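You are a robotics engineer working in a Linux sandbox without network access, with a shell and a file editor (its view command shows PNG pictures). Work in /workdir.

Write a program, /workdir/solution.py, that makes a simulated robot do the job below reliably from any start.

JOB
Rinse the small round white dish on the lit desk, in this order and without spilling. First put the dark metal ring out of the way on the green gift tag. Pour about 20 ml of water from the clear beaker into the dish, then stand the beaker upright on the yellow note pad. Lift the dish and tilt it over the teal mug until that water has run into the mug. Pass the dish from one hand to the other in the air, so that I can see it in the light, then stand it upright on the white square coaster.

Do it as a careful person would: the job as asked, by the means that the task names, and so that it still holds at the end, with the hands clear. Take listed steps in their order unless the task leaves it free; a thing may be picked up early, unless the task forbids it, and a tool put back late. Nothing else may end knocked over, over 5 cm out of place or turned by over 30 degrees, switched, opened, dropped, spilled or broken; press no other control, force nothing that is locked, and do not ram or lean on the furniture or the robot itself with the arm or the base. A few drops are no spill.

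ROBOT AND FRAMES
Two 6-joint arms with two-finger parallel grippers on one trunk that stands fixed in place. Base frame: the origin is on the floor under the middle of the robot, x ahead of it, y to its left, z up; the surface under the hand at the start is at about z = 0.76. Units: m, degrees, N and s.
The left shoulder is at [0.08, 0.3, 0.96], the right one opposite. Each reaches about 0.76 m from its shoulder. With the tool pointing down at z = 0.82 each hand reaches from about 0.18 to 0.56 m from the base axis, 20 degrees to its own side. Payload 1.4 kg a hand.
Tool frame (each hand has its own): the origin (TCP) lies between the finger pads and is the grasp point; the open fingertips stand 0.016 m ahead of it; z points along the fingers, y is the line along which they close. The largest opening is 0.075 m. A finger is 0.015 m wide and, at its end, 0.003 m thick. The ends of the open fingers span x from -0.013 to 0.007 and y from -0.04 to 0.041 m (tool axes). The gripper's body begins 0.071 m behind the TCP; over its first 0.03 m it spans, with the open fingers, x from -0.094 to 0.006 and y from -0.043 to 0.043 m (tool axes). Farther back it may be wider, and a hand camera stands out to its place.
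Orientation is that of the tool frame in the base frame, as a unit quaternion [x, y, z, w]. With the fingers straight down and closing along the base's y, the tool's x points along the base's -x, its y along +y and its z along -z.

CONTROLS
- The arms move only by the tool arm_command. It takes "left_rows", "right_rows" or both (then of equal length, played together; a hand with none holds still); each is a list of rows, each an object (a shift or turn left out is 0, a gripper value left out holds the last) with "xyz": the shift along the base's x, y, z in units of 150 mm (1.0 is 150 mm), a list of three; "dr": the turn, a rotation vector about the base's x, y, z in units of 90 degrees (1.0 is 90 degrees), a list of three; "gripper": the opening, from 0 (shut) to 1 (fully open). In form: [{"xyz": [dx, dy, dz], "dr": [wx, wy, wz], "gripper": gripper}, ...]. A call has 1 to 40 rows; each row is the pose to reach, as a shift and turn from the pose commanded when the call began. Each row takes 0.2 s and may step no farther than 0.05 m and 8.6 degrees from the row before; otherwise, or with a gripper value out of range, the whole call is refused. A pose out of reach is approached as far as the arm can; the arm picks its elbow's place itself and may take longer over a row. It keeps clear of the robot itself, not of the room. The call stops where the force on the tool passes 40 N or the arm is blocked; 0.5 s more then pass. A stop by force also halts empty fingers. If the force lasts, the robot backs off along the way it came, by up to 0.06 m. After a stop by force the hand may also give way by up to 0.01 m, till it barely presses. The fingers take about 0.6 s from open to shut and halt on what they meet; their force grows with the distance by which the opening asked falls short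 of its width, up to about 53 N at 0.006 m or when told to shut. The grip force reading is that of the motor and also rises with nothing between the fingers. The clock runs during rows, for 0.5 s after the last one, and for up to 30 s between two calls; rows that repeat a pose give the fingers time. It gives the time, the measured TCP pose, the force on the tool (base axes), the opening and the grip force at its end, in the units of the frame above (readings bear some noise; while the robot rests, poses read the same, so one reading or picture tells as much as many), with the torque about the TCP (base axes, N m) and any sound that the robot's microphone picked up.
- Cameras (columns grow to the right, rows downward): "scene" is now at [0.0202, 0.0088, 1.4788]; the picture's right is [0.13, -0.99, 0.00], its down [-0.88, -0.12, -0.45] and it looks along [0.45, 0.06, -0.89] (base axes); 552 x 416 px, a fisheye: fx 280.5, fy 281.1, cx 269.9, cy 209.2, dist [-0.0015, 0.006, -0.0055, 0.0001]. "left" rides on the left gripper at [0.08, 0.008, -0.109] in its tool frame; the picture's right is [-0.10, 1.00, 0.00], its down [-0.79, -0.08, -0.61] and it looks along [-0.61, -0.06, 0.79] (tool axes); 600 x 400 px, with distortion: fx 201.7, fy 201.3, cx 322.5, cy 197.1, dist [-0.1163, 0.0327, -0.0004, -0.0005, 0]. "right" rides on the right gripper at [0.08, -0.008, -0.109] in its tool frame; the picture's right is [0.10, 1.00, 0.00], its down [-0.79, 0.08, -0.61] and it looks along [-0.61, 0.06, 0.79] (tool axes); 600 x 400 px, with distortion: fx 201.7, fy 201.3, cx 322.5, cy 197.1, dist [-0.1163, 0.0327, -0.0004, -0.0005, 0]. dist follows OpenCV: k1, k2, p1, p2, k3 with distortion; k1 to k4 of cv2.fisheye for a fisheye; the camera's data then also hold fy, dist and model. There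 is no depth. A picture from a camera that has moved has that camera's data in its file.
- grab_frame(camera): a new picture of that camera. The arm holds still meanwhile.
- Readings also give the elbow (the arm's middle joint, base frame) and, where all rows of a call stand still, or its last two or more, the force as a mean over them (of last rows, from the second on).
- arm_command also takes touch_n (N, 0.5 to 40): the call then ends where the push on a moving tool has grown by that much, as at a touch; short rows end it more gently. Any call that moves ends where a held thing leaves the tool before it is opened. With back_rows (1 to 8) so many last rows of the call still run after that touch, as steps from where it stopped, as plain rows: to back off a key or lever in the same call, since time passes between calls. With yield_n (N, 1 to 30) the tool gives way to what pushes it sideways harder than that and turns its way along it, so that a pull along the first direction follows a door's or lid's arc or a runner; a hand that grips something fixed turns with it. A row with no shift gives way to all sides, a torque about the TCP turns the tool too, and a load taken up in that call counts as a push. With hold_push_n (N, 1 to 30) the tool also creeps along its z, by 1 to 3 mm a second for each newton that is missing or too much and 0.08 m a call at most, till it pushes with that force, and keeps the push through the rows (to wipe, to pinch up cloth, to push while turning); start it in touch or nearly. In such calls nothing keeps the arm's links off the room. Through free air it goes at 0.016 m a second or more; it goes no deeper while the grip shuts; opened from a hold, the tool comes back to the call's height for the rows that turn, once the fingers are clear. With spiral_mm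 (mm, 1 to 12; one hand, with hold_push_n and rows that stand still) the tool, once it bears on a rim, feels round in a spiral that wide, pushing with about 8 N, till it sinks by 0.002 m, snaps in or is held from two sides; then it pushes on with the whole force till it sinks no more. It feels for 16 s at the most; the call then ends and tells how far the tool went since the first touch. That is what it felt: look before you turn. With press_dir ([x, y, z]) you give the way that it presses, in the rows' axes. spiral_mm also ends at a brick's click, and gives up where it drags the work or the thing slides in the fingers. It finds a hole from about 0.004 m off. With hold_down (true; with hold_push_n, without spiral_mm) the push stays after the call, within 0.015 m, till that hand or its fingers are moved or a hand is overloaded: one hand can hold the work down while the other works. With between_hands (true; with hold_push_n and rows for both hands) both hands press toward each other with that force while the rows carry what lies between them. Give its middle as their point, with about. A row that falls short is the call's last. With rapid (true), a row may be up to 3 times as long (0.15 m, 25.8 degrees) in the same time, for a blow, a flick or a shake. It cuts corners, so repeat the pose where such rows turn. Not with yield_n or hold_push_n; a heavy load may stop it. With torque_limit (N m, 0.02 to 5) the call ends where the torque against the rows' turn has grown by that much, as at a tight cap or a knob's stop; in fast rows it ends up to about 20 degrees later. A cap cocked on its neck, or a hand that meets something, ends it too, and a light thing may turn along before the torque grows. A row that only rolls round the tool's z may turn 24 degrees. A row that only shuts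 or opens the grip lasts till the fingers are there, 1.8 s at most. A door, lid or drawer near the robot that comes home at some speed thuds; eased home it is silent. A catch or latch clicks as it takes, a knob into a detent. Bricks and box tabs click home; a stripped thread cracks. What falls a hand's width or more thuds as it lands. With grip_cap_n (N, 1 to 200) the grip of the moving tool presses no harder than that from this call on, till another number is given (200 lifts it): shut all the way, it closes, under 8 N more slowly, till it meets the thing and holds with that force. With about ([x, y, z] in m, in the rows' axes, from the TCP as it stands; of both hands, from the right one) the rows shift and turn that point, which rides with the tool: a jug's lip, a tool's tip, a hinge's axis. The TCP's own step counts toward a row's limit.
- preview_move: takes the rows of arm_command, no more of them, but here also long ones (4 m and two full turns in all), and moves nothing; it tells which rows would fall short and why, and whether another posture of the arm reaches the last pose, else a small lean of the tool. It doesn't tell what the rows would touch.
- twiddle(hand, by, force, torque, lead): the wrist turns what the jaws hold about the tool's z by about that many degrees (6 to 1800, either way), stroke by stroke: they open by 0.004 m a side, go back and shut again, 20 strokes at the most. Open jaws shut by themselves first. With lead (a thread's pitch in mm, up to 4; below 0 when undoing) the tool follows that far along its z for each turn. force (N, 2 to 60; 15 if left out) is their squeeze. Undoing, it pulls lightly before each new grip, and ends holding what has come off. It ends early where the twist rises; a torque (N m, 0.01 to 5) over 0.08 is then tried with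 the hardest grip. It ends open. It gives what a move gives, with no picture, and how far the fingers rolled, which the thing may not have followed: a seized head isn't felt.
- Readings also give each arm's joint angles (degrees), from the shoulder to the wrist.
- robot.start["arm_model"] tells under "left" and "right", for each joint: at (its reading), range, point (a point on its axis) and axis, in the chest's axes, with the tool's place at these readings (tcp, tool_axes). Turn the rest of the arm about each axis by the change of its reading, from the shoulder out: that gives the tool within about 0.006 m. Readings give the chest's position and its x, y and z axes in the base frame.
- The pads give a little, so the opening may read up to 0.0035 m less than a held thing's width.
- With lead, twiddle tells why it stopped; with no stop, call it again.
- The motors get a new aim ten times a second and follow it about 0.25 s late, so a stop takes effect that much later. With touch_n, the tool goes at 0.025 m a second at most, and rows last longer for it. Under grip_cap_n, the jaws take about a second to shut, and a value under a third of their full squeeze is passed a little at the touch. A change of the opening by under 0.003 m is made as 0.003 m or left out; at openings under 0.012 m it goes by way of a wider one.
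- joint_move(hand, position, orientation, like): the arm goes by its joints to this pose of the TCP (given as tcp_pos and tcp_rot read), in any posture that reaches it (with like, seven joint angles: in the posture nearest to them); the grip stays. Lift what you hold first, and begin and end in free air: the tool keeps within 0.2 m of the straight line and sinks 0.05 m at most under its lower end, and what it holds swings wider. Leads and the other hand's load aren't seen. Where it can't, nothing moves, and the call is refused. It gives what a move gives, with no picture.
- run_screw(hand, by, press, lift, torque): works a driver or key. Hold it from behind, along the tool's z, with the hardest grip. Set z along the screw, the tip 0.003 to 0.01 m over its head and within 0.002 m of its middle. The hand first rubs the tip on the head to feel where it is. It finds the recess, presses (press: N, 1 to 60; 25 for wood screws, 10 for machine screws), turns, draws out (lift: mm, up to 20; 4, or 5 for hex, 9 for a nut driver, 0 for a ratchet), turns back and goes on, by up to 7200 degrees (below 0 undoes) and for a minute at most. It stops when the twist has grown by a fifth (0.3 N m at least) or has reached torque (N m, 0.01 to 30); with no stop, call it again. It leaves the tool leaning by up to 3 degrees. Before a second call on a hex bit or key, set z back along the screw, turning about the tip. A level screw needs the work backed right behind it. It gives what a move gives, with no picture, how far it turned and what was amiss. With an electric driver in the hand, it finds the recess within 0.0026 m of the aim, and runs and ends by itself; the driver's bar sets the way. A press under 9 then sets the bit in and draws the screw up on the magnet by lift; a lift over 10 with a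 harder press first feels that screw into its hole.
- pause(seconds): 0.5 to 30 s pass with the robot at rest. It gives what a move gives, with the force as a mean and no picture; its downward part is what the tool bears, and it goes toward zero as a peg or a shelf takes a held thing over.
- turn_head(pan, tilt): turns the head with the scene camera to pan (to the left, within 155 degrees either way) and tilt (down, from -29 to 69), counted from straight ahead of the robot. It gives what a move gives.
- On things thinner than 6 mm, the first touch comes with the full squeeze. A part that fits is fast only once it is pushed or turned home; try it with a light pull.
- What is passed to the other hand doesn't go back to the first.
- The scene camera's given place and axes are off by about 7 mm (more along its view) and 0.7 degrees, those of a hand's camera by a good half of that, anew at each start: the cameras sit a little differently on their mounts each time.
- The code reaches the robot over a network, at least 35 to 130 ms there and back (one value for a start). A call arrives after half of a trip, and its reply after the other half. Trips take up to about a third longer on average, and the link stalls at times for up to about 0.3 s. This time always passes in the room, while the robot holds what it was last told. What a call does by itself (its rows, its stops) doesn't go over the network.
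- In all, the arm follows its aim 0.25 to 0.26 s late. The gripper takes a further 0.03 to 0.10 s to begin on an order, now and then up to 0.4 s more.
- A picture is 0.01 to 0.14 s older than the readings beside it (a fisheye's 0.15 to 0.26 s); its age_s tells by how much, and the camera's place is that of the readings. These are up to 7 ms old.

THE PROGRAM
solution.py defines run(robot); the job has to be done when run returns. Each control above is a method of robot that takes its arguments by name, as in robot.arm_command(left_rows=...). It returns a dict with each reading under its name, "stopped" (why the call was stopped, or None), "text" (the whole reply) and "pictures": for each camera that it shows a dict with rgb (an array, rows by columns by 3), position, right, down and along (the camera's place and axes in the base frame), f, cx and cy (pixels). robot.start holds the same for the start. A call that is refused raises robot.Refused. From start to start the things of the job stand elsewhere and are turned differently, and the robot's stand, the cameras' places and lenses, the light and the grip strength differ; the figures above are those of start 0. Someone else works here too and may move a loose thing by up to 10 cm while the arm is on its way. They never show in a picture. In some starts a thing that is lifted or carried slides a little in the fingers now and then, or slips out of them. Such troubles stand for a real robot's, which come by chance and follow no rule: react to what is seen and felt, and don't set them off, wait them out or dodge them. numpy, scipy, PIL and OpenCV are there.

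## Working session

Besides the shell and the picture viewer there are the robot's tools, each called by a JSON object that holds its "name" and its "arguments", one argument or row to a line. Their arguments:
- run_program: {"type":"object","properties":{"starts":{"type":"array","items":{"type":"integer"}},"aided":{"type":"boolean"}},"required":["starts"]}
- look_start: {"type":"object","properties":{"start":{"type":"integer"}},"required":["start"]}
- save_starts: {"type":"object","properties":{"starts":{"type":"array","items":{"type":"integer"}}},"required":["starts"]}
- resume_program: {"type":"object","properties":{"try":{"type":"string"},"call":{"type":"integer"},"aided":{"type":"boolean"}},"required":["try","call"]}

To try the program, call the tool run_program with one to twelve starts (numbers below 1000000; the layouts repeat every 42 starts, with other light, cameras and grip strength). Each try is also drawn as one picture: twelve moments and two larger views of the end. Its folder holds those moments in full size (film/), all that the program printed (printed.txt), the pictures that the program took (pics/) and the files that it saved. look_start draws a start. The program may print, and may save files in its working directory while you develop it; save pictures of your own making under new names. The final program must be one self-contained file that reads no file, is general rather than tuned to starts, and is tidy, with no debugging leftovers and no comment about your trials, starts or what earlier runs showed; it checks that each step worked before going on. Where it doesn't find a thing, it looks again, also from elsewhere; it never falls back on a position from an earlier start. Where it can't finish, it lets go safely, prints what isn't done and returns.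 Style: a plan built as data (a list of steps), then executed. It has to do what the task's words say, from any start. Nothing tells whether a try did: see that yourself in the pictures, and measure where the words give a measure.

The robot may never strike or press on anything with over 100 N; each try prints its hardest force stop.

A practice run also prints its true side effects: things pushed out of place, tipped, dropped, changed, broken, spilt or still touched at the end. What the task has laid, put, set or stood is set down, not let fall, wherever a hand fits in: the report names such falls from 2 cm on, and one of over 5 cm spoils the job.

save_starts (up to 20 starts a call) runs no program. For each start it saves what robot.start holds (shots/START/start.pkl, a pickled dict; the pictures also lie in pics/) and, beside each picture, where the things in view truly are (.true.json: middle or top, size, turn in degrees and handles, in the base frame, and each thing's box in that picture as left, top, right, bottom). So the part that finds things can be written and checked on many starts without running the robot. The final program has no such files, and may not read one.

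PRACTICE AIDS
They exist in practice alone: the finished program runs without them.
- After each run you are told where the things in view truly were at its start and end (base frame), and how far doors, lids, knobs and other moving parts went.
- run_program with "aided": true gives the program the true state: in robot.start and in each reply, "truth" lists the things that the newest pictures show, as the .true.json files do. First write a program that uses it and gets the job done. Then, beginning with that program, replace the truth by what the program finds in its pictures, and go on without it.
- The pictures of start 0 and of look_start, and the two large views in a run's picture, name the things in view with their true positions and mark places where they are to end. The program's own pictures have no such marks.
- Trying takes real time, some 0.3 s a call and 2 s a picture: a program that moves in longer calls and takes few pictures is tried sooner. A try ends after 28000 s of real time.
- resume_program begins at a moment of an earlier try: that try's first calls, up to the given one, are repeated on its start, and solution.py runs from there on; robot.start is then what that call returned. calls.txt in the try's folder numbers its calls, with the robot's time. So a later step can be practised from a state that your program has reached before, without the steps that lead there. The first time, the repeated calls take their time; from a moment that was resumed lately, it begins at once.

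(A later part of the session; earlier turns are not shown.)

```bash
cd /workdir; cat src/p5*.py src/p7*.py src/pa*.py
```

```text
# ----------------------------------------------------------------------------
# Finding things in pictures
# ----------------------------------------------------------------------------

TINTS = {  # ranges of log(green / red) and log(blue / green)
    "tag": ((0.2, 1.2), (-1.2, -0.33)), "mug": ((0.15, 1.5), (-0.3, 0.3)), "pad": ((-0.24, 0.1), (-2.0, -0.36)),
    "coaster": ((-0.24, 0.1), (-0.38, 0.1)), "dish": ((-0.26, 0.1), (-0.36, 0.1)), "beaker": ((-0.3, 0.1), (-0.3, 0.15)),
}
WORK_AREA = (vec(0.0, 0.0), vec(0.45, 0.44))  # on the desk, from its front right corner
DESK_EDGES = (  # corners, a point on the brighter side and the step in shade, from the same corner
    (((-0.0075, 0.6), (-0.0075, -0.001)), (0.2, 0.3), 0.2),
    (((-0.0075, -0.001), (0.19, -0.001)), (0.2, 0.3), 0.4),
    (((0.0485, 0.67), (0.0485, 0.4465), (0.2565, 0.4465)), (0.15, 0.55), 0.45),
    (((0.2565, 0.44), (0.2565, 0.394), (0.48, 0.394)), (0.35, 0.5), 0.5),
)
SEEN_WELL, SEEN_SURELY = 0.42, 0.7


def face_points(name, eye):
    """Points of a thing that show its colour from `eye` (in the thing's frame), however it is turned."""
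    if name in FLAT:
        width, _, thickness = FLAT[name]
        return np.vstack([circle(r * width, thickness, FULL_TURN[::4]) for r in (0.25, 0.42)])
    if name == "dish":
        return circle(0.033, 0.021, FULL_TURN[::2])
    foot, _, height = ROUND[name]
    facing = np.arctan2(eye[1], eye[0]) + np.linspace(-0.9, 0.9, 6)
    return np.vstack([circle(foot, s * height, facing) for s in (0.15, 0.35, 0.55, 0.75)])


def tint_share(view, name, points):
    """For rows of points, the share of the visible ones that has the thing's colour."""
    uv = view.pixels(points)
    seen = view.visible(uv)
    ratios = np.diff(view.sample(view.log, uv), axis=-1)
    low, high = np.array(TINTS[name]).T
    fits = ((ratios > low) & (ratios < high)).all(-1)
    return (fits * seen).sum(-1) / np.maximum(seen.sum(-1), 0.12 * seen.shape[-1])


def find_thing(view, name, T, shifts, turns=(0,), doubt=(0.01, 0.01, 0, 0, 0, 0)):
    """Looks for a thing at these shifts and turns from pose T. Gives its pose, a score and the covariance."""
    tint = np.ones(len(shifts))
    if name in TINTS:
        faces = carry(T, face_points(name, carry(inverse(T), view.eye)))
        tint = np.minimum(tint_share(view, name, faces + shifts[:, None]) / 0.8, 1)
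    likely = np.argsort(-tint)[:1500] if name in TINTS else np.arange(len(shifts))
    likely = likely[tint[likely] > 0.3]
    if not len(likely):
        return T, 0.0, None
    tries = []
    for angle in turns:
        turned = turned_about(T, T[:3, 3], angle * UP)
        scores = search_outline(view, outlines_of(name, carry(inverse(turned), view.eye)), turned, shifts[likely]) * tint[likely]
        tries.append((scores.max(), shifted(turned, shifts[likely[scores.argmax()]]), tint[likely[scores.argmax()]]))
    _, best, best_tint = max(tries, key=lambda t: t[0])
    found, fit, covariance = fit_outline([view], lambda eye: outlines_of(name, eye), best, doubt, (3, 2, 1.5, 1.5))
    return found, fit * best_tint, covariance


def find_on_desk(view, name, corner, z=DESK_Z):
    """Searches the whole work area."""
    near, far = WORK_AREA
    shifts = grid(*[span(half, 0.004) for half in (far - near) / 2], [0])
    T = pose([*(corner[:2] + (near + far) / 2), z])
    if name not in FLAT:
        return find_thing(view, name, T, shifts)
    turns = np.arange(0, 180 if name == "tag" else 90, 7.5)
    return find_thing(view, name, T, shifts, turns, (0.01, 0.01, 0, 0, 0, 8))


def find_handle(view, mug):
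    """The heading of the mug's handle; where none shows, it is behind the mug."""
    view = view.copy()
    view.hide(carry(mug, solid_points("mug")), 1)
    bow = np.array([(0.056, 0, 0.082), (0.066, 0, 0.076), (0.071, 0, 0.066), (0.072, 0, 0.055), (0.069, 0, 0.044), (0.06, 0, 0.033)])
    headings = np.arange(0, 360, 4)
    uv = view.pixels(mug[:3, 3] + np.einsum("kij,nj->kni", about(UP, headings), bow))
    teal, seen = view.sample(view.shade("green"), uv), view.visible(uv)
    scores = (np.clip((teal + 0.05) / 0.2, -1, 1) * seen).sum(1)
    scores = sum(np.roll(scores, k) for k in (-1, 0, 1)) / 3
    return float(headings[scores.argmax()]) if scores.max() > 0.5 else heading_of(mug[:3, 3] - view.eye)


def find_desk(view):
    """The shift of the furniture (to the desk's front right corner, on the floor), and a score."""
    outlines = [Outline.polyline(np.c_[corners, np.full(len(corners), DESK_Z)], vec(*inner, DESK_Z), "white", contrast, 0.01)
                for corners, inner, contrast in DESK_EDGES]
    guess = pose(vec(0.4, -0.25, 0))
    shifts = grid(span(0.2, 0.006), span(0.25, 0.006), [0])
    guess = shifted(guess, shifts[search_outline(view, outlines, guess, shifts, 2.5).argmax()])
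    shifts = grid(span(0.024, 0.003), span(0.018, 0.003), span(0.03, 0.006))
    guess = shifted(guess, shifts[search_outline(view, outlines, guess, shifts, 1.5).argmax()])
    found, fit, _ = fit_outline([view], lambda eye: outlines, guess, (0.01, 0.01, 0.01, 0, 0, 0), (3, 2, 1.5))
    return found[:3, 3], fit


def unhidden(view, room, name, place=None):
    """The view with all that is covered which may stand between the camera and this thing."""
    view = view.copy()
    for other, T in room.things.items():
        away = T[:3, 3] - view.eye
        if other == name or other not in ROUND or away @ view.pose[:3, 2] < 0.03 or (name, other) == ("dish", "ring"):
            continue
        if (name, other) == ("ring", "dish"):
            foot, top, height = ROUND["dish"]
            near = np.arctan2(-away[1], -away[0]) + np.linspace(-0.55, 0.55, 5)
            if -away[2] < 1.2 * np.hypot(*away[:2]):
                view.hide(carry(pose(T[:3, 3]), np.vstack([circle(top, height, near), circle(top, 0, near)])), 1)
        elif place is None or name in FLAT or np.hypot(*away[:2]) < np.hypot(*(place - view.eye)[:2]):
            view.hide(carry(T, solid_points(other)), 1)
    return view


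def share_in_sight(view, name, T):
    return view.visible(view.pixels(carry(T, solid_points(name)))).mean()


def find_in_hand(view, name, in_tool):
    """Finds a held thing, which may have slid or swung between the pads. The view is posed in tool axes.

    Gives its pose in the tool and a score. The known pose stays unless another fits clearly better.
    """
    def outlines(eye):
        return [o.carried(in_tool) for o in outlines_of(name, carry(inverse(in_tool), eye))]

    shifts, swings = grid(span(0.014, 0.002), [0], span(0.014, 0.002)), span(24, 3)
    scores = np.array([search_outline(view, outlines(view.eye), pose(R=about(EY, s)), shifts, 1.5) for s in swings])
    scores -= 0.004 * np.abs(swings)[:, None] + 6 * np.linalg.norm(shifts, axis=1)
    i, k = np.unravel_index(scores.argmax(), scores.shape)
    best = in_tool, fit_outline([view], outlines, pose(), np.zeros(6), (2,))[1]
    for start in (pose(), pose(shifts[k], about(EY, swings[i]))):
        moved, score, _ = fit_outline([view], outlines, start, (0.003, 0.001, 0.003, 1, 3, 1), (4, 3, 2, 1.5, 1.5))
        if score > max(best[1] + 0.08, 0.55):
            best = moved @ in_tool, score
    return best


# ----------------------------------------------------------------------------
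# Water
# ----------------------------------------------------------------------------

LEVELS = np.arange(0.02, 0.08, 0.00025)
POOL_LEVELS = np.arange(0.009, 0.0245, 0.0002)
DISH_FLOOR = 0.006
ROW_TIME = 0.2
STEADY_FLOW = 18.0  # ml a second: a weaker stream clings to the beaker's wall, a stronger one splashes
LIP_FLOW = 0.75  # ml a second for each squared degree of tilt past the brim


def bore(z):
    """The beaker's inner radius at height z."""
    foot, top, height = ROUND["beaker"]
    return foot - GLASS + (top - foot) * z / height


def waterline(view, beaker):
    """For each of LEVELS: how clearly a level line shows there on the near wall of the beaker."""
    eye, up = carry(inverse(beaker), view.eye), beaker[2, :3]
    line = circle(1, 0, np.arctan2(eye[1], eye[0]) + np.linspace(-0.9, 0.9, 48))
    line[:, 2] = -(line @ up) / up[2]
    levels = LEVELS[:, None, None]
    wall = view.sample(view.log, view.pixels(carry(beaker, bore(levels) * line + levels * UP)))
    steps = np.gradient(wall.reshape(len(LEVELS), 8, 6, 3).mean(2), axis=0)
    strength = gaussian_filter1d(np.linalg.norm(steps, axis=-1), 2.5, axis=0)
    return np.log(1 + strength / 0.008).mean(1)


def level_of(waterlines):
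    """The level that the pictures agree on, and how far it stands out from any other."""
    score = np.mean(waterlines, 0)
    away = np.abs(LEVELS - LEVELS[score.argmax()])
    weights = np.maximum(score - 0.5 * (score.max() + np.median(score)), 0) * (away < 0.002)
    return float(weights @ LEVELS / weights.sum()), float(score.max() - score[away > 0.003].max())


def millilitres(level):
    return 1e6 * np.pi * bore((level + GLASS_FLOOR) / 2) ** 2 * (level - GLASS_FLOOR)


def pool_radius(z):
    return 0.029 + (z - 0.017) / 1.08


def pool(view, dish):
    """The ml in the level dish, from the line where the darker water meets its wall; 0 where none shows."""
    height = ROUND["dish"][2]
    eye = carry(inverse(dish), view.eye)
    shores, rises = circle(1, 0, FULL_TURN) * pool_radius(POOL_LEVELS)[:, None, None], POOL_LEVELS[:, None, None]
    shores += rises * UP
    sights = shores + (eye - shores) * (height - rises) / (eye[2] - rises)
    uv = view.pixels(carry(dish, shores))
    seen = (np.linalg.norm(sights[..., :2], axis=-1) < pool_radius(height) - 0.002) & view.visible(uv)
    bright = view.sample(view.log, uv).mean(-1)
    steps, seen = np.clip(bright[6:] - bright[:-6], -0.12, 0.12), seen[6:] & seen[:-6]
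    clarity = gaussian_filter1d((steps * seen).sum(1) / np.maximum(seen.sum(1), 14), 1)
    z = np.linspace(DISH_FLOOR, POOL_LEVELS[3 + clarity.argmax()], 50)
    note("pool z %.1f clarity %.3f" % (z[-1] * 1000, clarity.max()))  # DEV
    return float(1e6 * np.pi * np.mean(pool_radius(z) ** 2) * (z[-1] - z[0])) if clarity.max() > 0.07 else 0.0


def dip_tilts(water, portion):
    """Tilts, one a row, that pour a portion from the beaker at an even flow."""
    rows = max(round(portion / (ROW_TIME * STEADY_FLOW)), 2)
    head = np.sqrt(portion / (rows * ROW_TIME * LIP_FLOW))
    return vec(*[brim_tilt(water - portion * (row + 0.5) / rows) + head for row in range(rows)])


def brim_tilt(water):
    """The tilt at which so many ml reach the beaker's lip."""
    height = ROUND["beaker"][2]
    z, dz = np.linspace(GLASS_FLOOR, height, 400, retstep=True)
    tilts = np.arange(85, 10, -0.5)
    shore = np.clip((bore(height) - np.outer(1 / np.tan(np.radians(tilts)), height - z)) / bore(z), -1, 1)
    wet = bore(z) ** 2 * (np.arccos(shore) - shore * np.sqrt(1 - shore ** 2))
    return float(np.interp(water, 1e6 * dz * wet.sum(1), tilts))


# ----------------------------------------------------------------------------
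# The robot and what it knows of the desk
# ----------------------------------------------------------------------------

HEAD_AIMS = ((0, 55), (12, 50), (-12, 60))


def parked(name):
    return pose(vec(0.27, 0.36 * MIRROR[name], 0.97), tool_axes(0, 55))


class Job:
    def __init__(self, robot):
        self.robot, self.readings = robot, robot.start
        self.belief, self.room = Belief(), Room()
        self.left, self.right = self.hands = [Hand(self, name) for name in HANDS]
        self.head = None
        self.attempt = 0
        self.beaker_fill, self.emptied, self.passed_to = None, False, None

    def call(self, control, **arguments):
        self.readings = getattr(self.robot, control)(**arguments)
        return self.readings

    def dump(self, tag):  # DEV
        __import__("devrun").dump(self, tag)  # DEV

    def picture(self, camera):
        return View(self.robot.grab_frame(camera=camera)["pictures"][camera])

    def other(self, hand):
        return self.right if hand is self.left else self.left

    def holder(self, name):
        return next((hand for hand in self.hands if hand.load and hand.load[0] == name), None)

    def room_now(self):
        for name, T in self.room.things.items():
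            T[:2, 3] = self.belief.mean[self.belief.part[name]]
        self.room.arms = {hand.name: hand.balls() for hand in self.hands}
        return self.room

    def place(self, name):
        return self.room_now().place(name)

    def put(self, name, T, spread):
        self.room.things[name] = T.copy()
        self.belief.put(name, T[:3, 3], spread)

    def aim_head(self, aim):
        """Turns the head, and sets its camera right by the furniture."""
        self.call("turn_head", pan=aim[0], tilt=aim[1])
        self.call("pause", seconds=0.5)
        self.head = pose(), np.zeros(3)
        view = self.overview()
        R, _ = view.room_turn(1.0)
        view.pose[:3, :3] = R @ view.pose[:3, :3]
        corner, fit = find_desk(view)
        note("desk", corner, "fit %.2f" % fit, rotvec_of(R))  # DEV
        if fit < 0.4:
            return None
        if self.room.corner is None:
            self.room.corner = corner * vec(1, 1, 0)
        self.head = pose(R=R), self.room.corner - corner
        view.pose[:3, 3] += self.head[1]
        return view

    def overview(self):
        view = self.picture("scene")
        view.pose = pose(view.eye + self.head[1], self.head[0][:3, :3] @ view.pose[:3, :3])
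        for hand in self.hands:
            view.hide_balls(*hand.balls(loaded=False))
            if hand.load:
                view.hide(carry(hand.held, solid_points(hand.load[0])))
        return view

    def survey(self, view=None):
        """Checks all loose things, from the head unless a view is given. Gives the names of those that moved."""
        view, room, moved = view or self.overview(), self.room_now(), []
        for name in THINGS:
            if self.holder(name):
                continue
            known = room.things.get(name)
            found, score, hidden = known, 0.0, False
            if known is not None:
                part = unhidden(view, room, name, known[:3, 3])
                found, score, _ = find_thing(part, name, known, grid(span(0.012, 0.002), span(0.012, 0.002), [0]))
                hidden = share_in_sight(part, name, known) < 0.6
            if score < SEEN_WELL:
                found, score = self.search(view, name)
                if hidden and (score < SEEN_SURELY or share_in_sight(view, name, found) < 0.95):
                    continue
            note("survey", name, "score %.2f" % score, "hidden" * int(hidden), found[:3, 3], "" if known is None else ((found - known)[:2, 3] * 1000).round())  # DEV
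            if score >= SEEN_WELL and (known is None or np.linalg.norm((found - known)[:2, 3]) > (0.02 if hidden else 0.01)):
                self.put(name, found, 0.0025)
                moved.append(name)
                note("MOVED" * (known is not None), name)  # DEV
                if name == "mug":
                    room.handle = find_handle(view, found)
        keep("scene", view, list(room.things.items()))  # DEV
        return moved

    def shows(self, name):
        """Whether the head sees a thing upright at its known place."""
        known = self.room_now().things[name]
        view = unhidden(self.overview(), self.room, name, known[:3, 3])
        return find_thing(view, name, known, grid(span(0.008, 0.002), span(0.008, 0.002), [0]))[1] >= SEEN_WELL

    def search(self, view, name):
        """Looks for a thing anywhere: in the dish, on the desk or on a flat thing."""
        room, nearby = self.room, grid(span(0.012, 0.002), span(0.012, 0.002), [0])
        if name == "ring" and "dish" in room.things:
            found, score, _ = find_thing(view, name, pose(room.place("dish") + RING_SEAT * UP), nearby)
            if score > SEEN_WELL:
                return found, score
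        view = unhidden(view, room, name)
        found, score, _ = find_on_desk(view, name, room.corner)
        for support in FLAT.keys() & room.things.keys() if name in ROUND else ():
            if np.linalg.norm((found - room.things[support])[:2, 3]) < FLAT[support][0] / 2:
                return find_thing(view, name, shifted(found, FLAT[support][2] * UP), nearby)[:2]
        return found, score


# ----------------------------------------------------------------------------
# The plan
# ----------------------------------------------------------------------------

PLAN = [
    ("find the things on the desk", find_everything, ()),
    ("set the left hand right by its camera", calibrate, ("left",)),
    ("set the right hand right by its camera", calibrate, ("right",)),
    ("put the ring on the gift tag", set_down, ("ring",)),
    ("pour 20 ml into the dish", pour, (20,)),
    ("stand the beaker on the note pad", set_down, ("beaker",)),
    ("empty the dish into the mug", empty_dish, ()),
    ("pass the dish to the other hand", pass_dish, ()),
    ("stand the dish on the coaster", set_down, ("dish",)),
    ("check that everything stands in its place", check_places, ()),
]
ATTEMPTS = 6


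def carry_out(job, what, action, arguments):
    """Does a step. After a setback it draws the hands back, looks afresh and tries again."""
    for job.attempt in range(ATTEMPTS):
        job.room.whim = (job.attempt > 1) * np.random.default_rng(job.attempt).normal(0, np.tile((1.5, 1.5, 1.5, 15), 3))
        try:
            if job.attempt and action is not give_up:
                for hand in sorted(job.hands, key=lambda hand: bool(hand.load)):
                    stand_back(hand)
                find_everything(job)
            action(job, *arguments)
            return True
        except (Setback, job.robot.Refused) as setback:
            print(f"Setback in '{what}': {setback}.")
            note("SETBACK", what, setback)  # DEV
    return False


def run(robot):
    job = Job(robot)
    for index, step in enumerate(PLAN):
        if not carry_out(job, *step):
            if job.room.corner is not None:
                carry_out(job, "let go safely", give_up, ())
            print("Not done: " + "; ".join(what for what, _, _ in PLAN[index:]) + ".")
            return
    print("The job is done.")
```

```bash
cd /workdir; cat src/p6*.py
```

```text
# ----------------------------------------------------------------------------
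# Where the hands truly are: a Kalman filter over the arms' errors and the things' places
# ----------------------------------------------------------------------------

ARM_ERRORS = (  # usual value and spread
    ((0,) * 6, (0.5, 0.5, 0.5, 1.6, 1.3, 3.2)),  # zero of each joint
    ((0, 0.06, 0.1, 0.3, 0, 0), (0.01, 0.05, 0.1, 0.3, 0.6, 0.6)),  # give of each joint per N m
    ((0,) * 6, (0.6,) * 6),  # gain of each joint
    ((-0.2, -1.2), (0.3, 0.4)),  # lean of the shoulder
    ((0, 0, -0.003), (0.009, 0.008, 0.003)),  # shift of the shoulder
    ((0,) * 6, (0.001,) * 3 + (0.4,) * 3),  # pose of the tool on the wrist
    ((0,) * 6, (0.0014, 0.0014, 0.0011, 0.2, 0.2, 0.22)),  # what holds near one posture only
)
USUAL, SPREAD = (np.concatenate(part) for part in zip(*ARM_ERRORS))
THINGS = ("mug", "dish", "beaker", "ring", "pad", "tag", "coaster")


def error_terms(hand, q, nearness):
    """For rows of joint angles: how each of ARM_ERRORS shifts and turns the tool (rows, 6, errors)."""
    T, points, axes = arm_frames(hand, q)
    R, tcp, ones = T[:, :3, :3], T[:, None, :3, 3], np.ones((len(T), 1, 1))

    def swings(lines, through):
        return np.concatenate([np.radians(np.cross(lines, tcp - through)), lines], -1).transpose(0, 2, 1)

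    masses = ((0.75, points[:, 2], 1), (0.6, points[:, 3], 2), (0.5, points[:, 4], 3), (0.76, tcp[:, 0] + R @ vec(-0.034, 0, -0.1), 5))
    torque = sum((np.cross(at[:, None] - points, -9.81 * mass * UP) * axes).sum(-1) * (np.arange(6) <= last) for mass, at, last in masses)
    J = swings(axes, points)
    on_wrist = np.block([[R, 0 * R], [0 * R, R]])
    return np.concatenate([J, J * torque[:, None], J * np.radians(q - vec(40, 30, 100, 20, 90, 0))[:, None],
                           swings(ones * np.eye(3)[:2], points[:, :1]), ones * np.eye(6)[:, :3], on_wrist,
                           np.reshape(nearness, (-1, 1, 1)) * ones * np.eye(6)], -1)


def displaced(poses, errors):
    return pose(poses[:, :3, 3] + errors[:, :3], turn(errors[:, 3:]) @ poses[:, :3, :3])


class Belief:
    def __init__(self):
        n = len(USUAL)
        self.part = {hand: slice(i * n, (i + 1) * n) for i, hand in enumerate(HANDS)}
        self.part.update({name: slice(2 * n + 2 * i, 2 * n + 2 * i + 2) for i, name in enumerate(THINGS)})
        self.mean = np.r_[USUAL, USUAL, np.zeros(2 * len(THINGS))]
        self.covariance = np.diag(np.r_[SPREAD, SPREAD, np.ones(2 * len(THINGS))] ** 2)
        self.last_seen = {hand: np.zeros(6) for hand in HANDS}

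    def nearness(self, hand, q):
        return np.exp(-np.sum(((q - self.last_seen[hand]) / 45) ** 2, axis=-1))

    def terms(self, hand, read):
        """The error of the tool at these read poses, as a linear map of the mean."""
        q = np.clip(joints_for(hand, read)[0], JOINT_LOW, JOINT_HIGH)
        terms = np.zeros((len(q), 6, len(self.mean)))
        terms[:, :, self.part[hand]] = error_terms(hand, q, self.nearness(hand, q))
        return terms

    def as_true(self, hand, read):
        return displaced(read, self.terms(hand, read) @ self.mean)

    def as_read(self, hand, true):
        read = true
        for _ in range(2):
            read = displaced(true, -self.terms(hand, read) @ self.mean)
        return read

    def fade(self, indices, keep, spread):
        self.mean[indices] *= keep
        self.covariance[indices] *= keep
        self.covariance[:, indices] *= keep
        self.covariance[indices, indices] += np.diag((1 - keep ** 2) * spread ** 2)

    def arrive(self, hand, read):
        """Before a look: forgets what held only near the posture of the last one."""
        q, end = joints_for(hand, read)[0][0], self.part[hand].stop
        self.fade(slice(end - 6, end), 0.9 * self.nearness(hand, q), SPREAD[-6:])
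        self.last_seen[hand] = q

    def put(self, name, place, spread):
        self.fade(self.part[name], 0.0, np.full(2, spread))
        self.mean[self.part[name]] = place[:2]

    def learn(self, rows, surprise, noise, gate=np.inf):
        """Takes in a measurement, unless it is more than `gate` spreads off what was expected."""
        doubt = rows @ self.covariance @ rows.T + noise
        if surprise @ np.linalg.solve(doubt, surprise) > gate ** 2:
            return False
        gain = self.covariance @ rows.T @ np.linalg.inv(doubt)
        self.mean += gain @ surprise
        self.covariance -= gain @ doubt @ gain.T
        return True


# ----------------------------------------------------------------------------
# Moving a hand and looking with it
# ----------------------------------------------------------------------------

FRICTION_LAG = vec(0.13, 0.58, 0.34, 0.24, 0.24, 0.24)  # degrees by which each joint trails its command
JOINT_GIVE = vec(0.72, 0.72, 0.72, 2.9, 2.9, 2.9)  # degrees per N m
MASS = {"ring": 0.02, "beaker": 0.29, "dish": 0.07}
HELD_GAP = {"ring": (0.028, 0.039), "beaker": (0.062, 0.073), "dish": (0.0005, 0.011)}
BRISK, CAREFUL, SLOW = (0.036, 7.0), (0.018, 4.5), (0.007, 2.5)  # m and degrees a row


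class Setback(Exception):
    """Something is not as the step expects it."""


def paced(path, pace):
    """Poses along the path, one a row, with a gentle start and stop."""
    steps = [max(np.linalg.norm(shift) / pace[0], np.linalg.norm(rotation) / pace[1], 1e-6)
             for shift, rotation in map(difference, path[:-1], path[1:])]
    marks = np.r_[0, np.cumsum(steps)]
    count = int(np.ceil(marks[-1])) + 3
    speeds = np.minimum(np.minimum(np.arange(count) + 1, count - np.arange(count)) / 4, 1)
    places = np.interp(np.cumsum(speeds) / speeds.sum() * marks[-1], marks, np.arange(len(path)))
    legs = np.minimum(places.astype(int), len(path) - 2)
    return np.array([between(path[i], path[i + 1], place - i) for i, place in zip(legs, places)])


class Hand:
    def __init__(self, job, name):
        self.job, self.name = job, name
        self.command, self.bias = self.read, np.zeros(6)
        self.way, self.lead, self.borne = np.zeros(6), np.zeros(6), 0.0
        self.load, self.near = None, None
        self.given_mount = inverse(self.read) @ View(job.robot.start["pictures"][name]).pose
        self.mount = self.given_mount

    def reading(self, what):
        return self.job.readings[f"{self.name}_{what}"]

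    @property
    def read(self):
        return pose(self.reading("tcp_pos"), Rotation.from_quat(self.reading("tcp_rot")).as_matrix())

    @property
    def pose(self):
        return self.job.belief.as_true(self.name, self.read[None])[0]

    @property
    def gap(self):
        return float(self.reading("finger_gap"))

    @property
    def held(self):
        """The pose of what the hand holds."""
        return self.pose @ self.load[1]

    def joints(self, poses):
        return joints_for(self.name, self.job.belief.as_read(self.name, np.reshape(poses, (-1, 4, 4))))

    def balls(self, loaded=True):
        in_tool = hand_balls(self.name, self.gap)
        if self.load and loaded:
            in_tool = np.vstack([in_tool, load_balls(*self.load)])
        middles, radii = arm_balls(self.name, joints_for(self.name, self.pose)[0], in_tool)
        return middles[0], radii

    def send(self, commands, gap=None, **options):
        """Plays commanded poses as rows, cutting steps that are too long."""
        poses, last = [], self.command
        for T in commands:
            shift, rotation = difference(last, T)
            parts = int(max(np.linalg.norm(shift) / 0.048, np.linalg.norm(rotation) / 8.3)) + 1
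            poses += [between(last, T, (k + 1) / parts) for k in range(parts)]
            last = T
        grip = {} if gap is None else {"gripper": float(np.clip(gap / WIDEST, 0, 1))}
        for begin in range(0, len(poses), 40):
            batch = poses[begin:begin + 40]
            rows = [{"xyz": (shift / 0.15).tolist(), "dr": (rotation / 90).tolist(), **grip}
                    for shift, rotation in (difference(self.command, T) for T in batch)]
            stopped = self.job.call("arm_command", **{f"{self.name}_rows": rows}, **options)["stopped"]
            self.command = batch[-1]
            if stopped or np.linalg.norm(difference(self.command, self.read)[0]) > 0.04:
                note("SHORT", *show_off(self.read, self.command), "q", joints_for(self.name, [self.command, self.read])[0].round(), self.job.readings["text"][:300])  # DEV
                self.command, self.bias = self.read, np.zeros(6)
                raise Setback(f"the {self.name} arm was stopped: {stopped or 'it fell short'}")

    def droop(self, q):
        """Degrees by which the joints would give under each kg of the load, for rows of joint angles."""
        if not self.load:
            return np.zeros_like(q)
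        T, points, axes = arm_frames(self.name, q)
        middle = T[:, :3] @ self.load[1] @ vec(0, 0, 0.4 * ROUND[self.load[0]][2], 1)
        return JOINT_GIVE * (np.cross(middle[:, None] - points, -9.81 * UP) * axes).sum(-1)

    def drive(self, poses, learn=0.6, bearing=True, **options):
        """Goes through true poses, leading each joint by as much as friction and load hold it back."""
        wanted = np.clip(self.joints(poses)[0], JOINT_LOW + 1, JOINT_HIGH - 1)
        wanted = np.vstack([wanted, wanted[-1]])
        mass = MASS[self.load[0]] if self.load and bearing else 0.0
        start = at = joints_for(self.name, self.read)[0][0]
        commands = []
        for q, droop in zip(wanted, self.droop(wanted)):
            moves = np.abs(q - at) > 0.1
            self.way, at = np.where(moves, np.sign(q - at), self.way), np.where(moves, q, at)
            self.lead += 0.6 * (self.way * FRICTION_LAG - self.lead)
            self.borne += 0.5 * (mass - self.borne)
            commands.append(q + self.bias + self.lead - self.borne * droop)
        self.send(arm_frames(self.name, np.clip(commands, JOINT_LOW + 0.2, JOINT_HIGH - 0.2))[0], **options)
        short = wanted[-1] - joints_for(self.name, self.read)[0][0]
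        self.bias = np.clip(self.bias + learn * short * (at != start), -1.5, 1.5)
        note("drive", self.name, self.job.readings["clock"], "to", poses[-1][:3, 3], "off", *show_off(self.pose, poses[-1]), "bias", self.bias.round(2), "gap", self.gap)  # DEV

    def follow(self, path, pace, **options):
        self.drive(paced([self.pose, *path], pace), **options)

    def line(self, goal, pace=CAREFUL, **options):
        self.follow([goal], pace, **options)

    def settle(self, goal, within=0.0016, tries=2, learn=0.6):
        for _ in range(tries):
            shift, rotation = difference(self.pose, goal)
            if np.linalg.norm(shift) < within and np.linalg.norm(rotation) < 0.8:
                return
            self.line(goal, SLOW, learn=learn)

    def go(self, goal, pace=BRISK, gap=None, level=False, **near):
        """Finds a free way to the goal and takes it."""
        width = self.gap if gap is None else max(gap, self.gap)
        path, free = find_path(self.job.room_now(), self.name, self.pose, goal, width, self.load, level, **near)
        note("path", self.name, "free %.3f" % free)  # DEV
        if path is None:
            raise Setback(f"the {self.name} hand has no free way")
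        self.follow(path, pace, gap=gap)

    def grip(self, gap, rows=2, **options):
        self.send([self.command] * rows, gap, **options)
        note("grip", self.name, gap, "->", self.gap, self.reading("finger_force"), self.pose[:3, 3], self.reading("force"))  # DEV

    def close_on(self, name, thing, grip):
        """Shuts the fingers on a thing at this pose. They draw it to the middle between them."""
        self.grip(0)
        if not self.grips(name):
            raise Setback(f"the {self.name} fingers missed the {name}")
        in_tool = inverse(self.pose) @ thing
        self.load = name, shifted(in_tool, -carry(in_tool, grip[:3, 3])[1] * EY)

    def snapshot(self):
        """A picture, with the tool's read pose when it was taken."""
        view = self.job.picture(self.name)
        return view, view.pose @ inverse(self.given_mount)

    def calibrate(self, views):
        """Finds how the camera sits on the hand, from the open fingers in its pictures."""
        views = [view.copy() for view in views]
        for view in views:
            view.pose = self.given_mount
        outlines = finger_outlines(self.name, self.gap)
        shifts = grid(*[span(0.0135, 0.0015)] * 3)
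        scores = sum(search_outline(view, outlines, np.eye(4), shifts) for view in views)
        fingers, fit, _ = fit_outline(views, lambda eye: outlines, pose(shifts[scores.argmax()]), [0.004] * 3 + [0.3] * 3)
        self.mount = inverse(fingers) @ self.given_mount
        note("mount", self.name, (fingers[:3, 3] * 1000).round(1), rotvec_of(fingers[:3, :3]).round(2), "fit %.2f" % fit)  # DEV
        return fit

    def aimed(self, view, read):
        view.pose = self.job.belief.as_true(self.name, read[None])[0] @ self.mount
        return view

    def look(self, snapshot=None):
        """Takes a picture and learns from the furniture's edges how the hand is truly turned."""
        belief = self.job.belief
        view, self.seen_from = snapshot or self.snapshot()
        belief.arrive(self.name, self.seen_from)
        tool = self.aimed(view, self.seen_from).pose @ inverse(self.mount)
        view.hide_balls(*self.job.other(self).balls(loaded=False))
        if self.load:
            self.check_load(view.copy())
        hide_hand(view, tool, self.name, self.gap)
        bare = unhidden(view, self.job.room_now(), None)
        for name, T in self.job.room.things.items():
            if name in FLAT:
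                bare.hide(carry(T, 1.2 * solid_points(name)))
        if self.load:
            bare.hide(carry(tool @ self.load[1], solid_points(self.load[0])), 6)
        rows = belief.terms(self.name, self.seen_from)[0, 3:]
        doubt = max(np.sqrt(np.diag(rows @ belief.covariance @ rows.T).max()), 0.6)
        R, covariance = bare.room_turn(1.5 * doubt)
        took = belief.learn(rows, rotvec_of(R), 3 * covariance + 0.08 ** 2 * np.eye(3), gate=5)
        note("look", self.name, "turn", rotvec_of(R).round(2), "sd", np.sqrt(np.diag(covariance)).round(2), "doubt %.1f" % doubt, took)  # DEV
        self.view = self.aimed(view, self.seen_from)

    def check_load(self, view):
        """Makes sure that the thing is still held, and learns how it lies between the fingers."""
        name, in_tool = self.load
        view.pose = self.mount
        hide_hand(view, pose(), self.name, self.gap, fingers=name != "beaker")
        found, score = find_in_hand(view, name, in_tool)
        keep(self.name + "_held", view, [(name, in_tool, (255, 255, 0)), (name, found)], self)  # DEV
        note("held", self.name, name, "score %.2f" % score, "moved", *show_off(found, in_tool), "gap", self.gap)  # DEV
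        if not self.grips(name):
            raise Setback(f"the {name} has left the {self.name} hand")
        self.load = name, found

    def grips(self, name):
        low, high = HELD_GAP[name]
        return low <= self.gap <= high

    def find(self, name, expected, reach, rise=0.004):
        """Looks for a thing near the expected pose in the last picture. Gives its pose, a score and the covariance."""
        view = unhidden(self.view, self.job.room_now(), name, expected[:3, 3])
        if self.load:
            view.hide(carry(view.pose @ inverse(self.mount) @ self.load[1], solid_points(self.load[0])))
        shifts = grid(span(reach, 0.0015), span(reach, 0.0015), span(rise, 0.004))
        doubt = (0.008, 0.008, 0.008, 0, 0, 3 * (name in FLAT))
        found, score, covariance = find_thing(view, name, expected, shifts, (-4, 0, 4) if name in FLAT else (0,), doubt)
        keep(self.name + "_" + name, view, [(name, expected, (255, 255, 0)), (name, found)], self)  # DEV
        note("spot", self.name, name, "score %.2f" % score, "off", ((found[:3, 3] - expected[:3, 3]) * 1000).round(1), "sd", None if covariance is None else (np.sqrt(np.diag(covariance)[:3]) * 1000).round(1))  # DEV
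        return found, score, covariance

    def spot(self, name, reach=0.021):
        """Finds a thing near its known place in the last picture, and learns from where it shows."""
        belief, room, view = self.job.belief, self.job.room_now(), self.view
        expected = room.things[name]
        found, score, covariance = self.find(name, expected, reach)
        if score < SEEN_WELL:
            return False
        terms = belief.terms(self.name, self.seen_from)[0]
        lever = found[:3, 3] - (view.pose @ inverse(self.mount))[:3, 3]
        rows = -terms[:3] - np.radians(np.cross(terms[3:].T, lever)).T
        rows[:2, belief.part[name]] += np.eye(2)
        sight = found[:3, 3] - view.eye
        noise = 3 * covariance[:3, :3] + 0.012 ** 2 * np.outer(sight, sight) + 0.0004 ** 2 * np.eye(3)
        if not belief.learn(rows, found[:3, 3] - expected[:3, 3], noise, gate=4):
            if score < SEEN_SURELY:
                return False
            note("moved", name)  # DEV
            belief.put(name, expected[:3, 3], 0.03)
            belief.learn(rows, found[:3, 3] - expected[:3, 3], noise)
        room.things[name][:3, :3] = found[:3, :3]
        self.aimed(self.view, self.seen_from)
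        return True
```

```bash
cd /workdir; cat src/p8*.py
```

```text
# ----------------------------------------------------------------------------
# Choosing grips. A grip is the tool's pose in the frame of the thing, for a hand heading along x.
# ----------------------------------------------------------------------------

OPENING = {"ring": 0.045, "beaker": WIDEST, "dish": 0.02}
OPENING_IN_AIR = 0.032
FINGERTIP = vec(0.006, 0, 0.016)
DISH_SLOPE = 48.4
EMPTYING_TILT = 88


def strain(hand, room, poses, gap, load=None, **near):
    """How tight each row of poses is for the arm's reach and for the room round it (inf: it won't do)."""
    poses = np.reshape(poses, (len(poses), -1, 4, 4))
    cost = np.full(len(poses), np.inf)
    rough = np.flatnonzero(joints_for(hand.name, poses)[1].reshape(len(poses), -1).min(1) > -10)
    for rows in np.array_split(rough, len(rough) * poses.shape[1] // 1500 + 1):
        if len(rows):
            slack = hand.joints(poses[rows])[1].reshape(len(rows), -1).min(1)
            free = room.clearance(hand.name, joints_for(hand.name, poses[rows])[0], gap, load, **near).reshape(len(rows), -1).min(1)
            cost[rows] = np.where((slack > 0.5) & (free > 0.001), 6 * np.exp(-np.abs(slack) / 4) + 10 * np.exp(-np.abs(free) / 0.007), np.inf)
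    return cost + 1.5 * np.sin(poses[:, -1, :3].reshape(len(poses), -1) @ room.whim) ** 2


def least(costs, what):
    if not np.isfinite(costs).any():
        raise Setback(f"there is no room to {what}")
    return int(np.argmin(costs))


def facing(hand, place):
    return heading_of(place - shoulder(hand.name))


def ring_grip(pitch):
    R = tool_axes(0, pitch)
    return pose(vec(-0.002, 0, 0.008) - R @ FINGERTIP, R)


def beaker_grip(pitch, height):
    return pose(vec(0.002, 0, height), tool_axes(0, pitch))


def dish_grip(slant, flip):
    """A pinch on the wall. `flip` is the side of the camera, and `slant` lowers the hand toward that side."""
    _, top, height = ROUND["dish"]
    R = tool_axes(0, DISH_SLOPE, 90 * flip) @ about(EY, -slant)
    on_wall = vec(0.0012 - top, 0, height) + 0.007 * tool_axes(0, DISH_SLOPE)[:, 2]
    return pose(on_wall - R @ vec(0.00014 * slant - 0.008, 0, 0.006), R)


def viewpoint(hand, room, target, swing, pitch, roll):
    """A free pose from which the hand's camera has the target in sight."""
    tries = grid(swing + span(20, 10), pitch + span(10, 10), (0.05, 0.09, 0.13), (0.11, 0.14, 0.17, 0.2))
    headings = facing(hand, target) + tries[:, 0]
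    poses = pose(target - tries[:, 2:3] * heading_vec(headings) + tries[:, 3:] * UP, tool_axes(headings, tries[:, 1], roll))
    costs = 3 * strain(hand, room, poses, WIDEST) + np.abs(tries - (swing, pitch, 0.05, 0.11)) @ (0.02, 0.02, 4, 6)
    return poses[least(costs, "look")]


def approach_of(name, grasp):
    """The poses on the way in: where the first and the last look are taken, and the grasp."""
    if name == "ring":
        backs = (0.075 * UP - 0.02 * grasp[..., :3, 2], 0.025 * UP)
    elif name == "beaker":
        level = unit(grasp[..., :3, 2] * vec(1, 1, 0))
        backs = (0.02 * UP - 0.085 * level, 0.005 * UP - 0.055 * level)
    else:
        backs = (0.05 * UP - 0.04 * grasp[..., :3, 2], -0.03 * grasp[..., :3, 2])
    return np.stack([shifted(grasp, back) for back in backs] + [grasp], -3)


def best_pick(hand, room, name, grip):
    """The cost and the heading of the best way to take a thing with this grip."""
    place = room.place(name)
    swings = span(75, 5)
    headings = facing(hand, place) + swings - heading_of(grip[:3, 2])
    poses = approach_of(name, pose(place, about(UP, headings)) @ grip)
    costs = strain(hand, room, poses, OPENING[name], target=(name, "dish") if name == "ring" else (name,), low=True) + (swings / 50) ** 2
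    return costs.min(), headings[costs.argmin()]


def spots_on(room, support, name):
    """Places on a flat support where the thing stands wholly on it, and what each costs."""
    spare = np.maximum(spare_room(name, support) - 0.003, 0.001)
    offsets = grid(*[np.linspace(-1, 1, 9 if s > 0.01 else 3) * s for s in spare], [0])
    return carry(room.things[support], offsets + FLAT[support][2] * UP), (np.linalg.norm(offsets, axis=1) / 0.016) ** 2


def best_set_down(hand, room, name, in_tool, support):
    """The cost and the thing's pose (from the support's middle) of the best way to stand it there."""
    places, off_middle = spots_on(room, support, name)
    grip = inverse(in_tool)
    tries = grid(np.arange(len(places)), span(48, 6), (0, 8, 16) if name == "dish" else (0,))
    spots = tries[:, 0].astype(int)
    headings = facing(hand, places[0]) + tries[:, 1]
    edge = ROUND[name][0] * EX
    things = (pose(places[spots], about(UP, headings)) @ pose(-edge, about(EY, -tries[:, 2])) @ pose(edge)
              @ pose(R=about(UP, -heading_of(grip[:3, 2]))))
    poses = np.stack([shifted(things @ grip, rise * UP) for rise in (0, 0.035)], 1)
    costs = off_middle[spots] + (tries[:, 1] / 50) ** 2 + (tries[:, 2] / 7) ** 2
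    near = dict(target=(support,), low=True)
    middle = (off_middle[spots] == 0) & (tries[:, 2] == 0)
    costs[middle] += strain(hand, room, poses[middle], OPENING[name], (name, in_tool), **near)
    rest = ~middle & (costs < costs[middle].min())
    costs[~middle & ~rest] = np.inf
    if rest.any():
        costs[rest] += strain(hand, room, poses[rest], OPENING[name], (name, in_tool), **near)
    return costs.min(), shifted(things[costs.argmin()], -room.place(support))


def best_free_place(hand, room):
    """The tool's pose for standing the hand's load on the bare desk, near where it is now."""
    name, in_tool = hand.load
    grip = inverse(in_tool)
    tries = grid(np.arange(0.05, 0.2, 0.03), np.arange(0.05, 0.42, 0.03), span(40, 20))
    places = room.corner + np.c_[tries[:, :2], np.full(len(tries), DESK_Z)]
    poses = pose(places, about(UP, facing(hand, hand.pose[:3, 3]) + tries[:, 2] - heading_of(grip[:3, 2]))) @ grip
    costs = strain(hand, room, poses, OPENING[name], hand.load, low=True) + 5 * np.linalg.norm(places - hand.held[:3, 3], axis=1)
    for flat in FLAT.keys() & room.things.keys():
        costs += 5 * (np.linalg.norm(places - room.place(flat), axis=1) < 0.09)
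    return poses[least(costs, f"put the {name} down")]


def first(option):
    return option[0]


def best_of(options, what):
    """Of rows that begin with a cost, the rest of the cheapest."""
    return options[least([first(option) for option in options], what)][1:]


def plan_ring(job):
    room, options = job.room_now().supposing(), []
    for hand, pitch in itertools.product(job.hands, (39, 42, 46, 52)):
        grip = ring_grip(pitch)
        pick, heading = best_pick(hand, room, "ring", grip)
        put, _ = best_set_down(hand, room.supposing(ring=None), "ring", inverse(grip), "tag")
        options.append((pick + put + ((pitch - 48) / 12) ** 2, hand, pose(R=about(UP, heading)) @ grip))
        note("plan ring", hand.name, pitch, "%.2f %.2f" % (pick, put), heading)  # DEV
    return best_of(options, "take the ring to the tag")


def plan_beaker(job):
    room, options = job.room_now().supposing(), []
    lifted = room.supposing(beaker=None)
    for hand, pitch, height in itertools.product(job.hands, (28, 33, 38), (0.055, 0.065)):
        grip = beaker_grip(pitch, height)
        pick, heading = best_pick(hand, room, "beaker", grip)
        if np.isfinite(pick):
            put, _ = best_set_down(hand, lifted, "beaker", inverse(grip), "pad")
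            pour = best_pour(hand, lifted, grip)[0]
            cost = pick + put + pour + ((pitch - 28) / 12) ** 2 + 30 * (height - 0.055)
            options.append((cost, hand, pose(R=about(UP, heading)) @ grip))
            note("plan beaker", hand.name, pitch, height, "%.2f %.2f %.2f" % (pick, put, pour), heading)  # DEV
    return best_of(options, "take the beaker to the dish and the pad")


def plan_dish(job):
    """The hand that lifts the dish has to reach the mug, and the other one the coaster."""
    room, options = job.room_now().supposing(), []
    lifted = room.supposing(dish=None)
    for hand, slant, flip in itertools.product(job.hands, (0, 20, 40), (1, -1)):
        cost, heading = best_pick(hand, room, "dish", dish_grip(slant, flip))
        grip = pose(R=about(UP, heading)) @ dish_grip(slant, flip)
        if job.passed_to:
            cost += best_set_down(hand, lifted, "dish", inverse(grip), "coaster")[0] if job.passed_to is hand else np.inf
        elif not job.emptied:
            cost += best_emptying(hand, lifted, grip, heading_of(grip[:3, 2]))[0]
        options.append((cost + (slant / 30) ** 2, hand, grip))
        note("plan dish", hand.name, slant, flip, "%.2f" % options[-1][0], heading)  # DEV
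    if not job.passed_to:
        grips = {hand: last_grips(job.other(hand), lifted) for hand in job.hands}
        best = (np.inf,)
        for cost, hand, grip in sorted(options, key=first):
            if cost + grips[hand][0][0] < best[0]:
                best = min(best, (cost + best_passing(hand, lifted, grip, grips[hand])[0], hand, grip), key=first)
        options = [best]
    note("plan dish total %.2f" % min(o[0] for o in options))  # DEV
    return best_of(options, "take the dish")


def last_grips(hand, room):
    """The best grips with which a hand may take the dish over, each with the cost of reaching the coaster."""
    options = [(best_set_down(hand, room, "dish", inverse(dish_grip(slant, flip)), "coaster")[0] + (slant / 35) ** 2, dish_grip(slant, flip))
               for slant in (-10, 0, 15, 30, 45) for flip in (1, -1)]
    return sorted(options, key=first)[:4]


def tipped(name, lips, headings, tilts, sides):
    """Poses of a vessel that is tilted toward `headings`, with the rim's point at angle `sides` placed at `lips`."""
    _, top, height = ROUND[name]
    return pose(lips, about(UP, headings) @ about(EY, tilts)) @ pose(-vec(top, 0, height), about(UP, -sides))


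def over_dish(dish, heading, side, tilts):
    """Poses of the beaker with its lip over the dish, as low as its wall and its foot allow."""
    height = ROUND["beaker"][2]
    _, dish_top, dish_height = ROUND["dish"]
    slope = np.radians(np.clip(tilts, 1, 89))
    over_rim = dish_height + 0.011 + np.minimum(dish_top / np.tan(slope), height * np.cos(slope))
    over_desk = 0.013 + height * np.cos(slope)
    lips = dish + np.multiply.outer(np.maximum(over_rim, over_desk), UP)
    return tipped("beaker", lips, heading, tilts, side)


def over_mug(mug, heading, side, tilts):
    """Poses of the dish with its lip over the mug, as low as its wall allows."""
    wall = ROUND["dish"][2] / np.sin(np.radians(DISH_SLOPE))
    rise = ROUND["mug"][2] + 0.012 + wall * np.sin(np.radians(np.maximum(DISH_SLOPE - np.asarray(tilts), 0)))
    return tipped("dish", mug + np.multiply.outer(rise, UP) + 0.008 * heading_vec(heading), heading, tilts, side)


def best_pour(hand, room, grip):
    """The cost, heading and side of the best way to pour from the beaker. No finger lies under the lip."""
    dish, hand_sign = room.place("dish"), MIRROR[hand.name]
    tries = grid(span(60, 10), (20, 35, 50, 60))
    headings = facing(hand, dish) + hand_sign * (tries[:, 0] - 30 - tries[:, 1])
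    sides = heading_of(grip[:3, 2]) - hand_sign * tries[:, 1]
    poses = np.array([over_dish(dish, h, s, vec(0, 30, 50, 65, 80)) for h, s in zip(headings, sides)]) @ grip
    costs = strain(hand, room, poses, 0.07, ("beaker", inverse(grip)), target=("dish",), low=True)
    costs += (tries[:, 0] / 40) ** 2 + ((tries[:, 1] - 50) / 20) ** 2
    return costs.min(), headings[costs.argmin()], sides[costs.argmin()]


def best_emptying(hand, room, grip, tool_heading):
    """The cost, heading and side of the best way to tip the dish over the mug, away from the fingers."""
    tries = grid(span(90, 15), span(80, 20))
    sides = heading_of(-grip[:3, 3]) + tries[:, 1]
    headings = tool_heading + tries[:, 0] + sides - heading_of(grip[:3, 2])
    poses = np.array([over_mug(room.place("mug"), h, s, vec(0, 30, 55, 75, EMPTYING_TILT)) for h, s in zip(headings, sides)]) @ grip
    costs = strain(hand, room, poses, 0.004, ("dish", inverse(grip)), target=("mug",))
    costs += (tries[:, 0] / 90) ** 2 + (tries[:, 1] / 120) ** 2
    return costs.min(), headings[costs.argmin()], sides[costs.argmin()]


def best_passing(giver, room, held, grips):
    """The cost, the giver's pose and the taker's grip of the best way to pass the dish."""
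    taker, room, swings, options = giver.job.other(giver), room.supposing(), span(70, 10), []

    def from_own_side(hand, grip):
        return pose(R=about(UP, swings - 90 * MIRROR[hand.name] - heading_of(-grip[:3, 3]))) @ grip

    gives = from_own_side(giver, held)
    for depth, rise, tilt in grid((0.07,), (0.11, 0.15), span(20, 20)):
        dish = pose(vec(room.corner[0] + depth, 0, DESK_Z + rise), about(EY, tilt))
        give = strain(giver, room, dish @ gives, 0.004, ("dish", inverse(held))) + (swings / 90) ** 2 + (tilt / 20) ** 2
        for later, grip in grips:
            takes = from_own_side(taker, grip)
            take = strain(taker, room, dish @ approach_of("dish", takes), OPENING_IN_AIR) + later
            costs = give[:, None] + take + ((swings[:, None] - swings) / 35) ** 2
            options += [(costs[i, k], dish @ gives[i], held @ inverse(gives[i]) @ takes[k]) for i, k in np.argwhere(np.isfinite(costs))]
    best = (np.inf, None, None)
    for cost, held_out, grip in sorted(options, key=first)[:150]:
        if cost < best[0]:
            middles, radii = arm_balls(giver.name, joints_for(giver.name, held_out)[0], hand_balls(giver.name, OPENING["dish"]))
            room.arms = {giver.name: (middles[0], radii)}
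            way = held_out @ inverse(held) @ approach_of("dish", grip)
            best = min(best, (cost + strain(taker, room, way[None], OPENING_IN_AIR)[0], held_out, grip), key=first)
    note("plan passing", giver.name, "%.2f" % best[0])  # DEV
    return best
```

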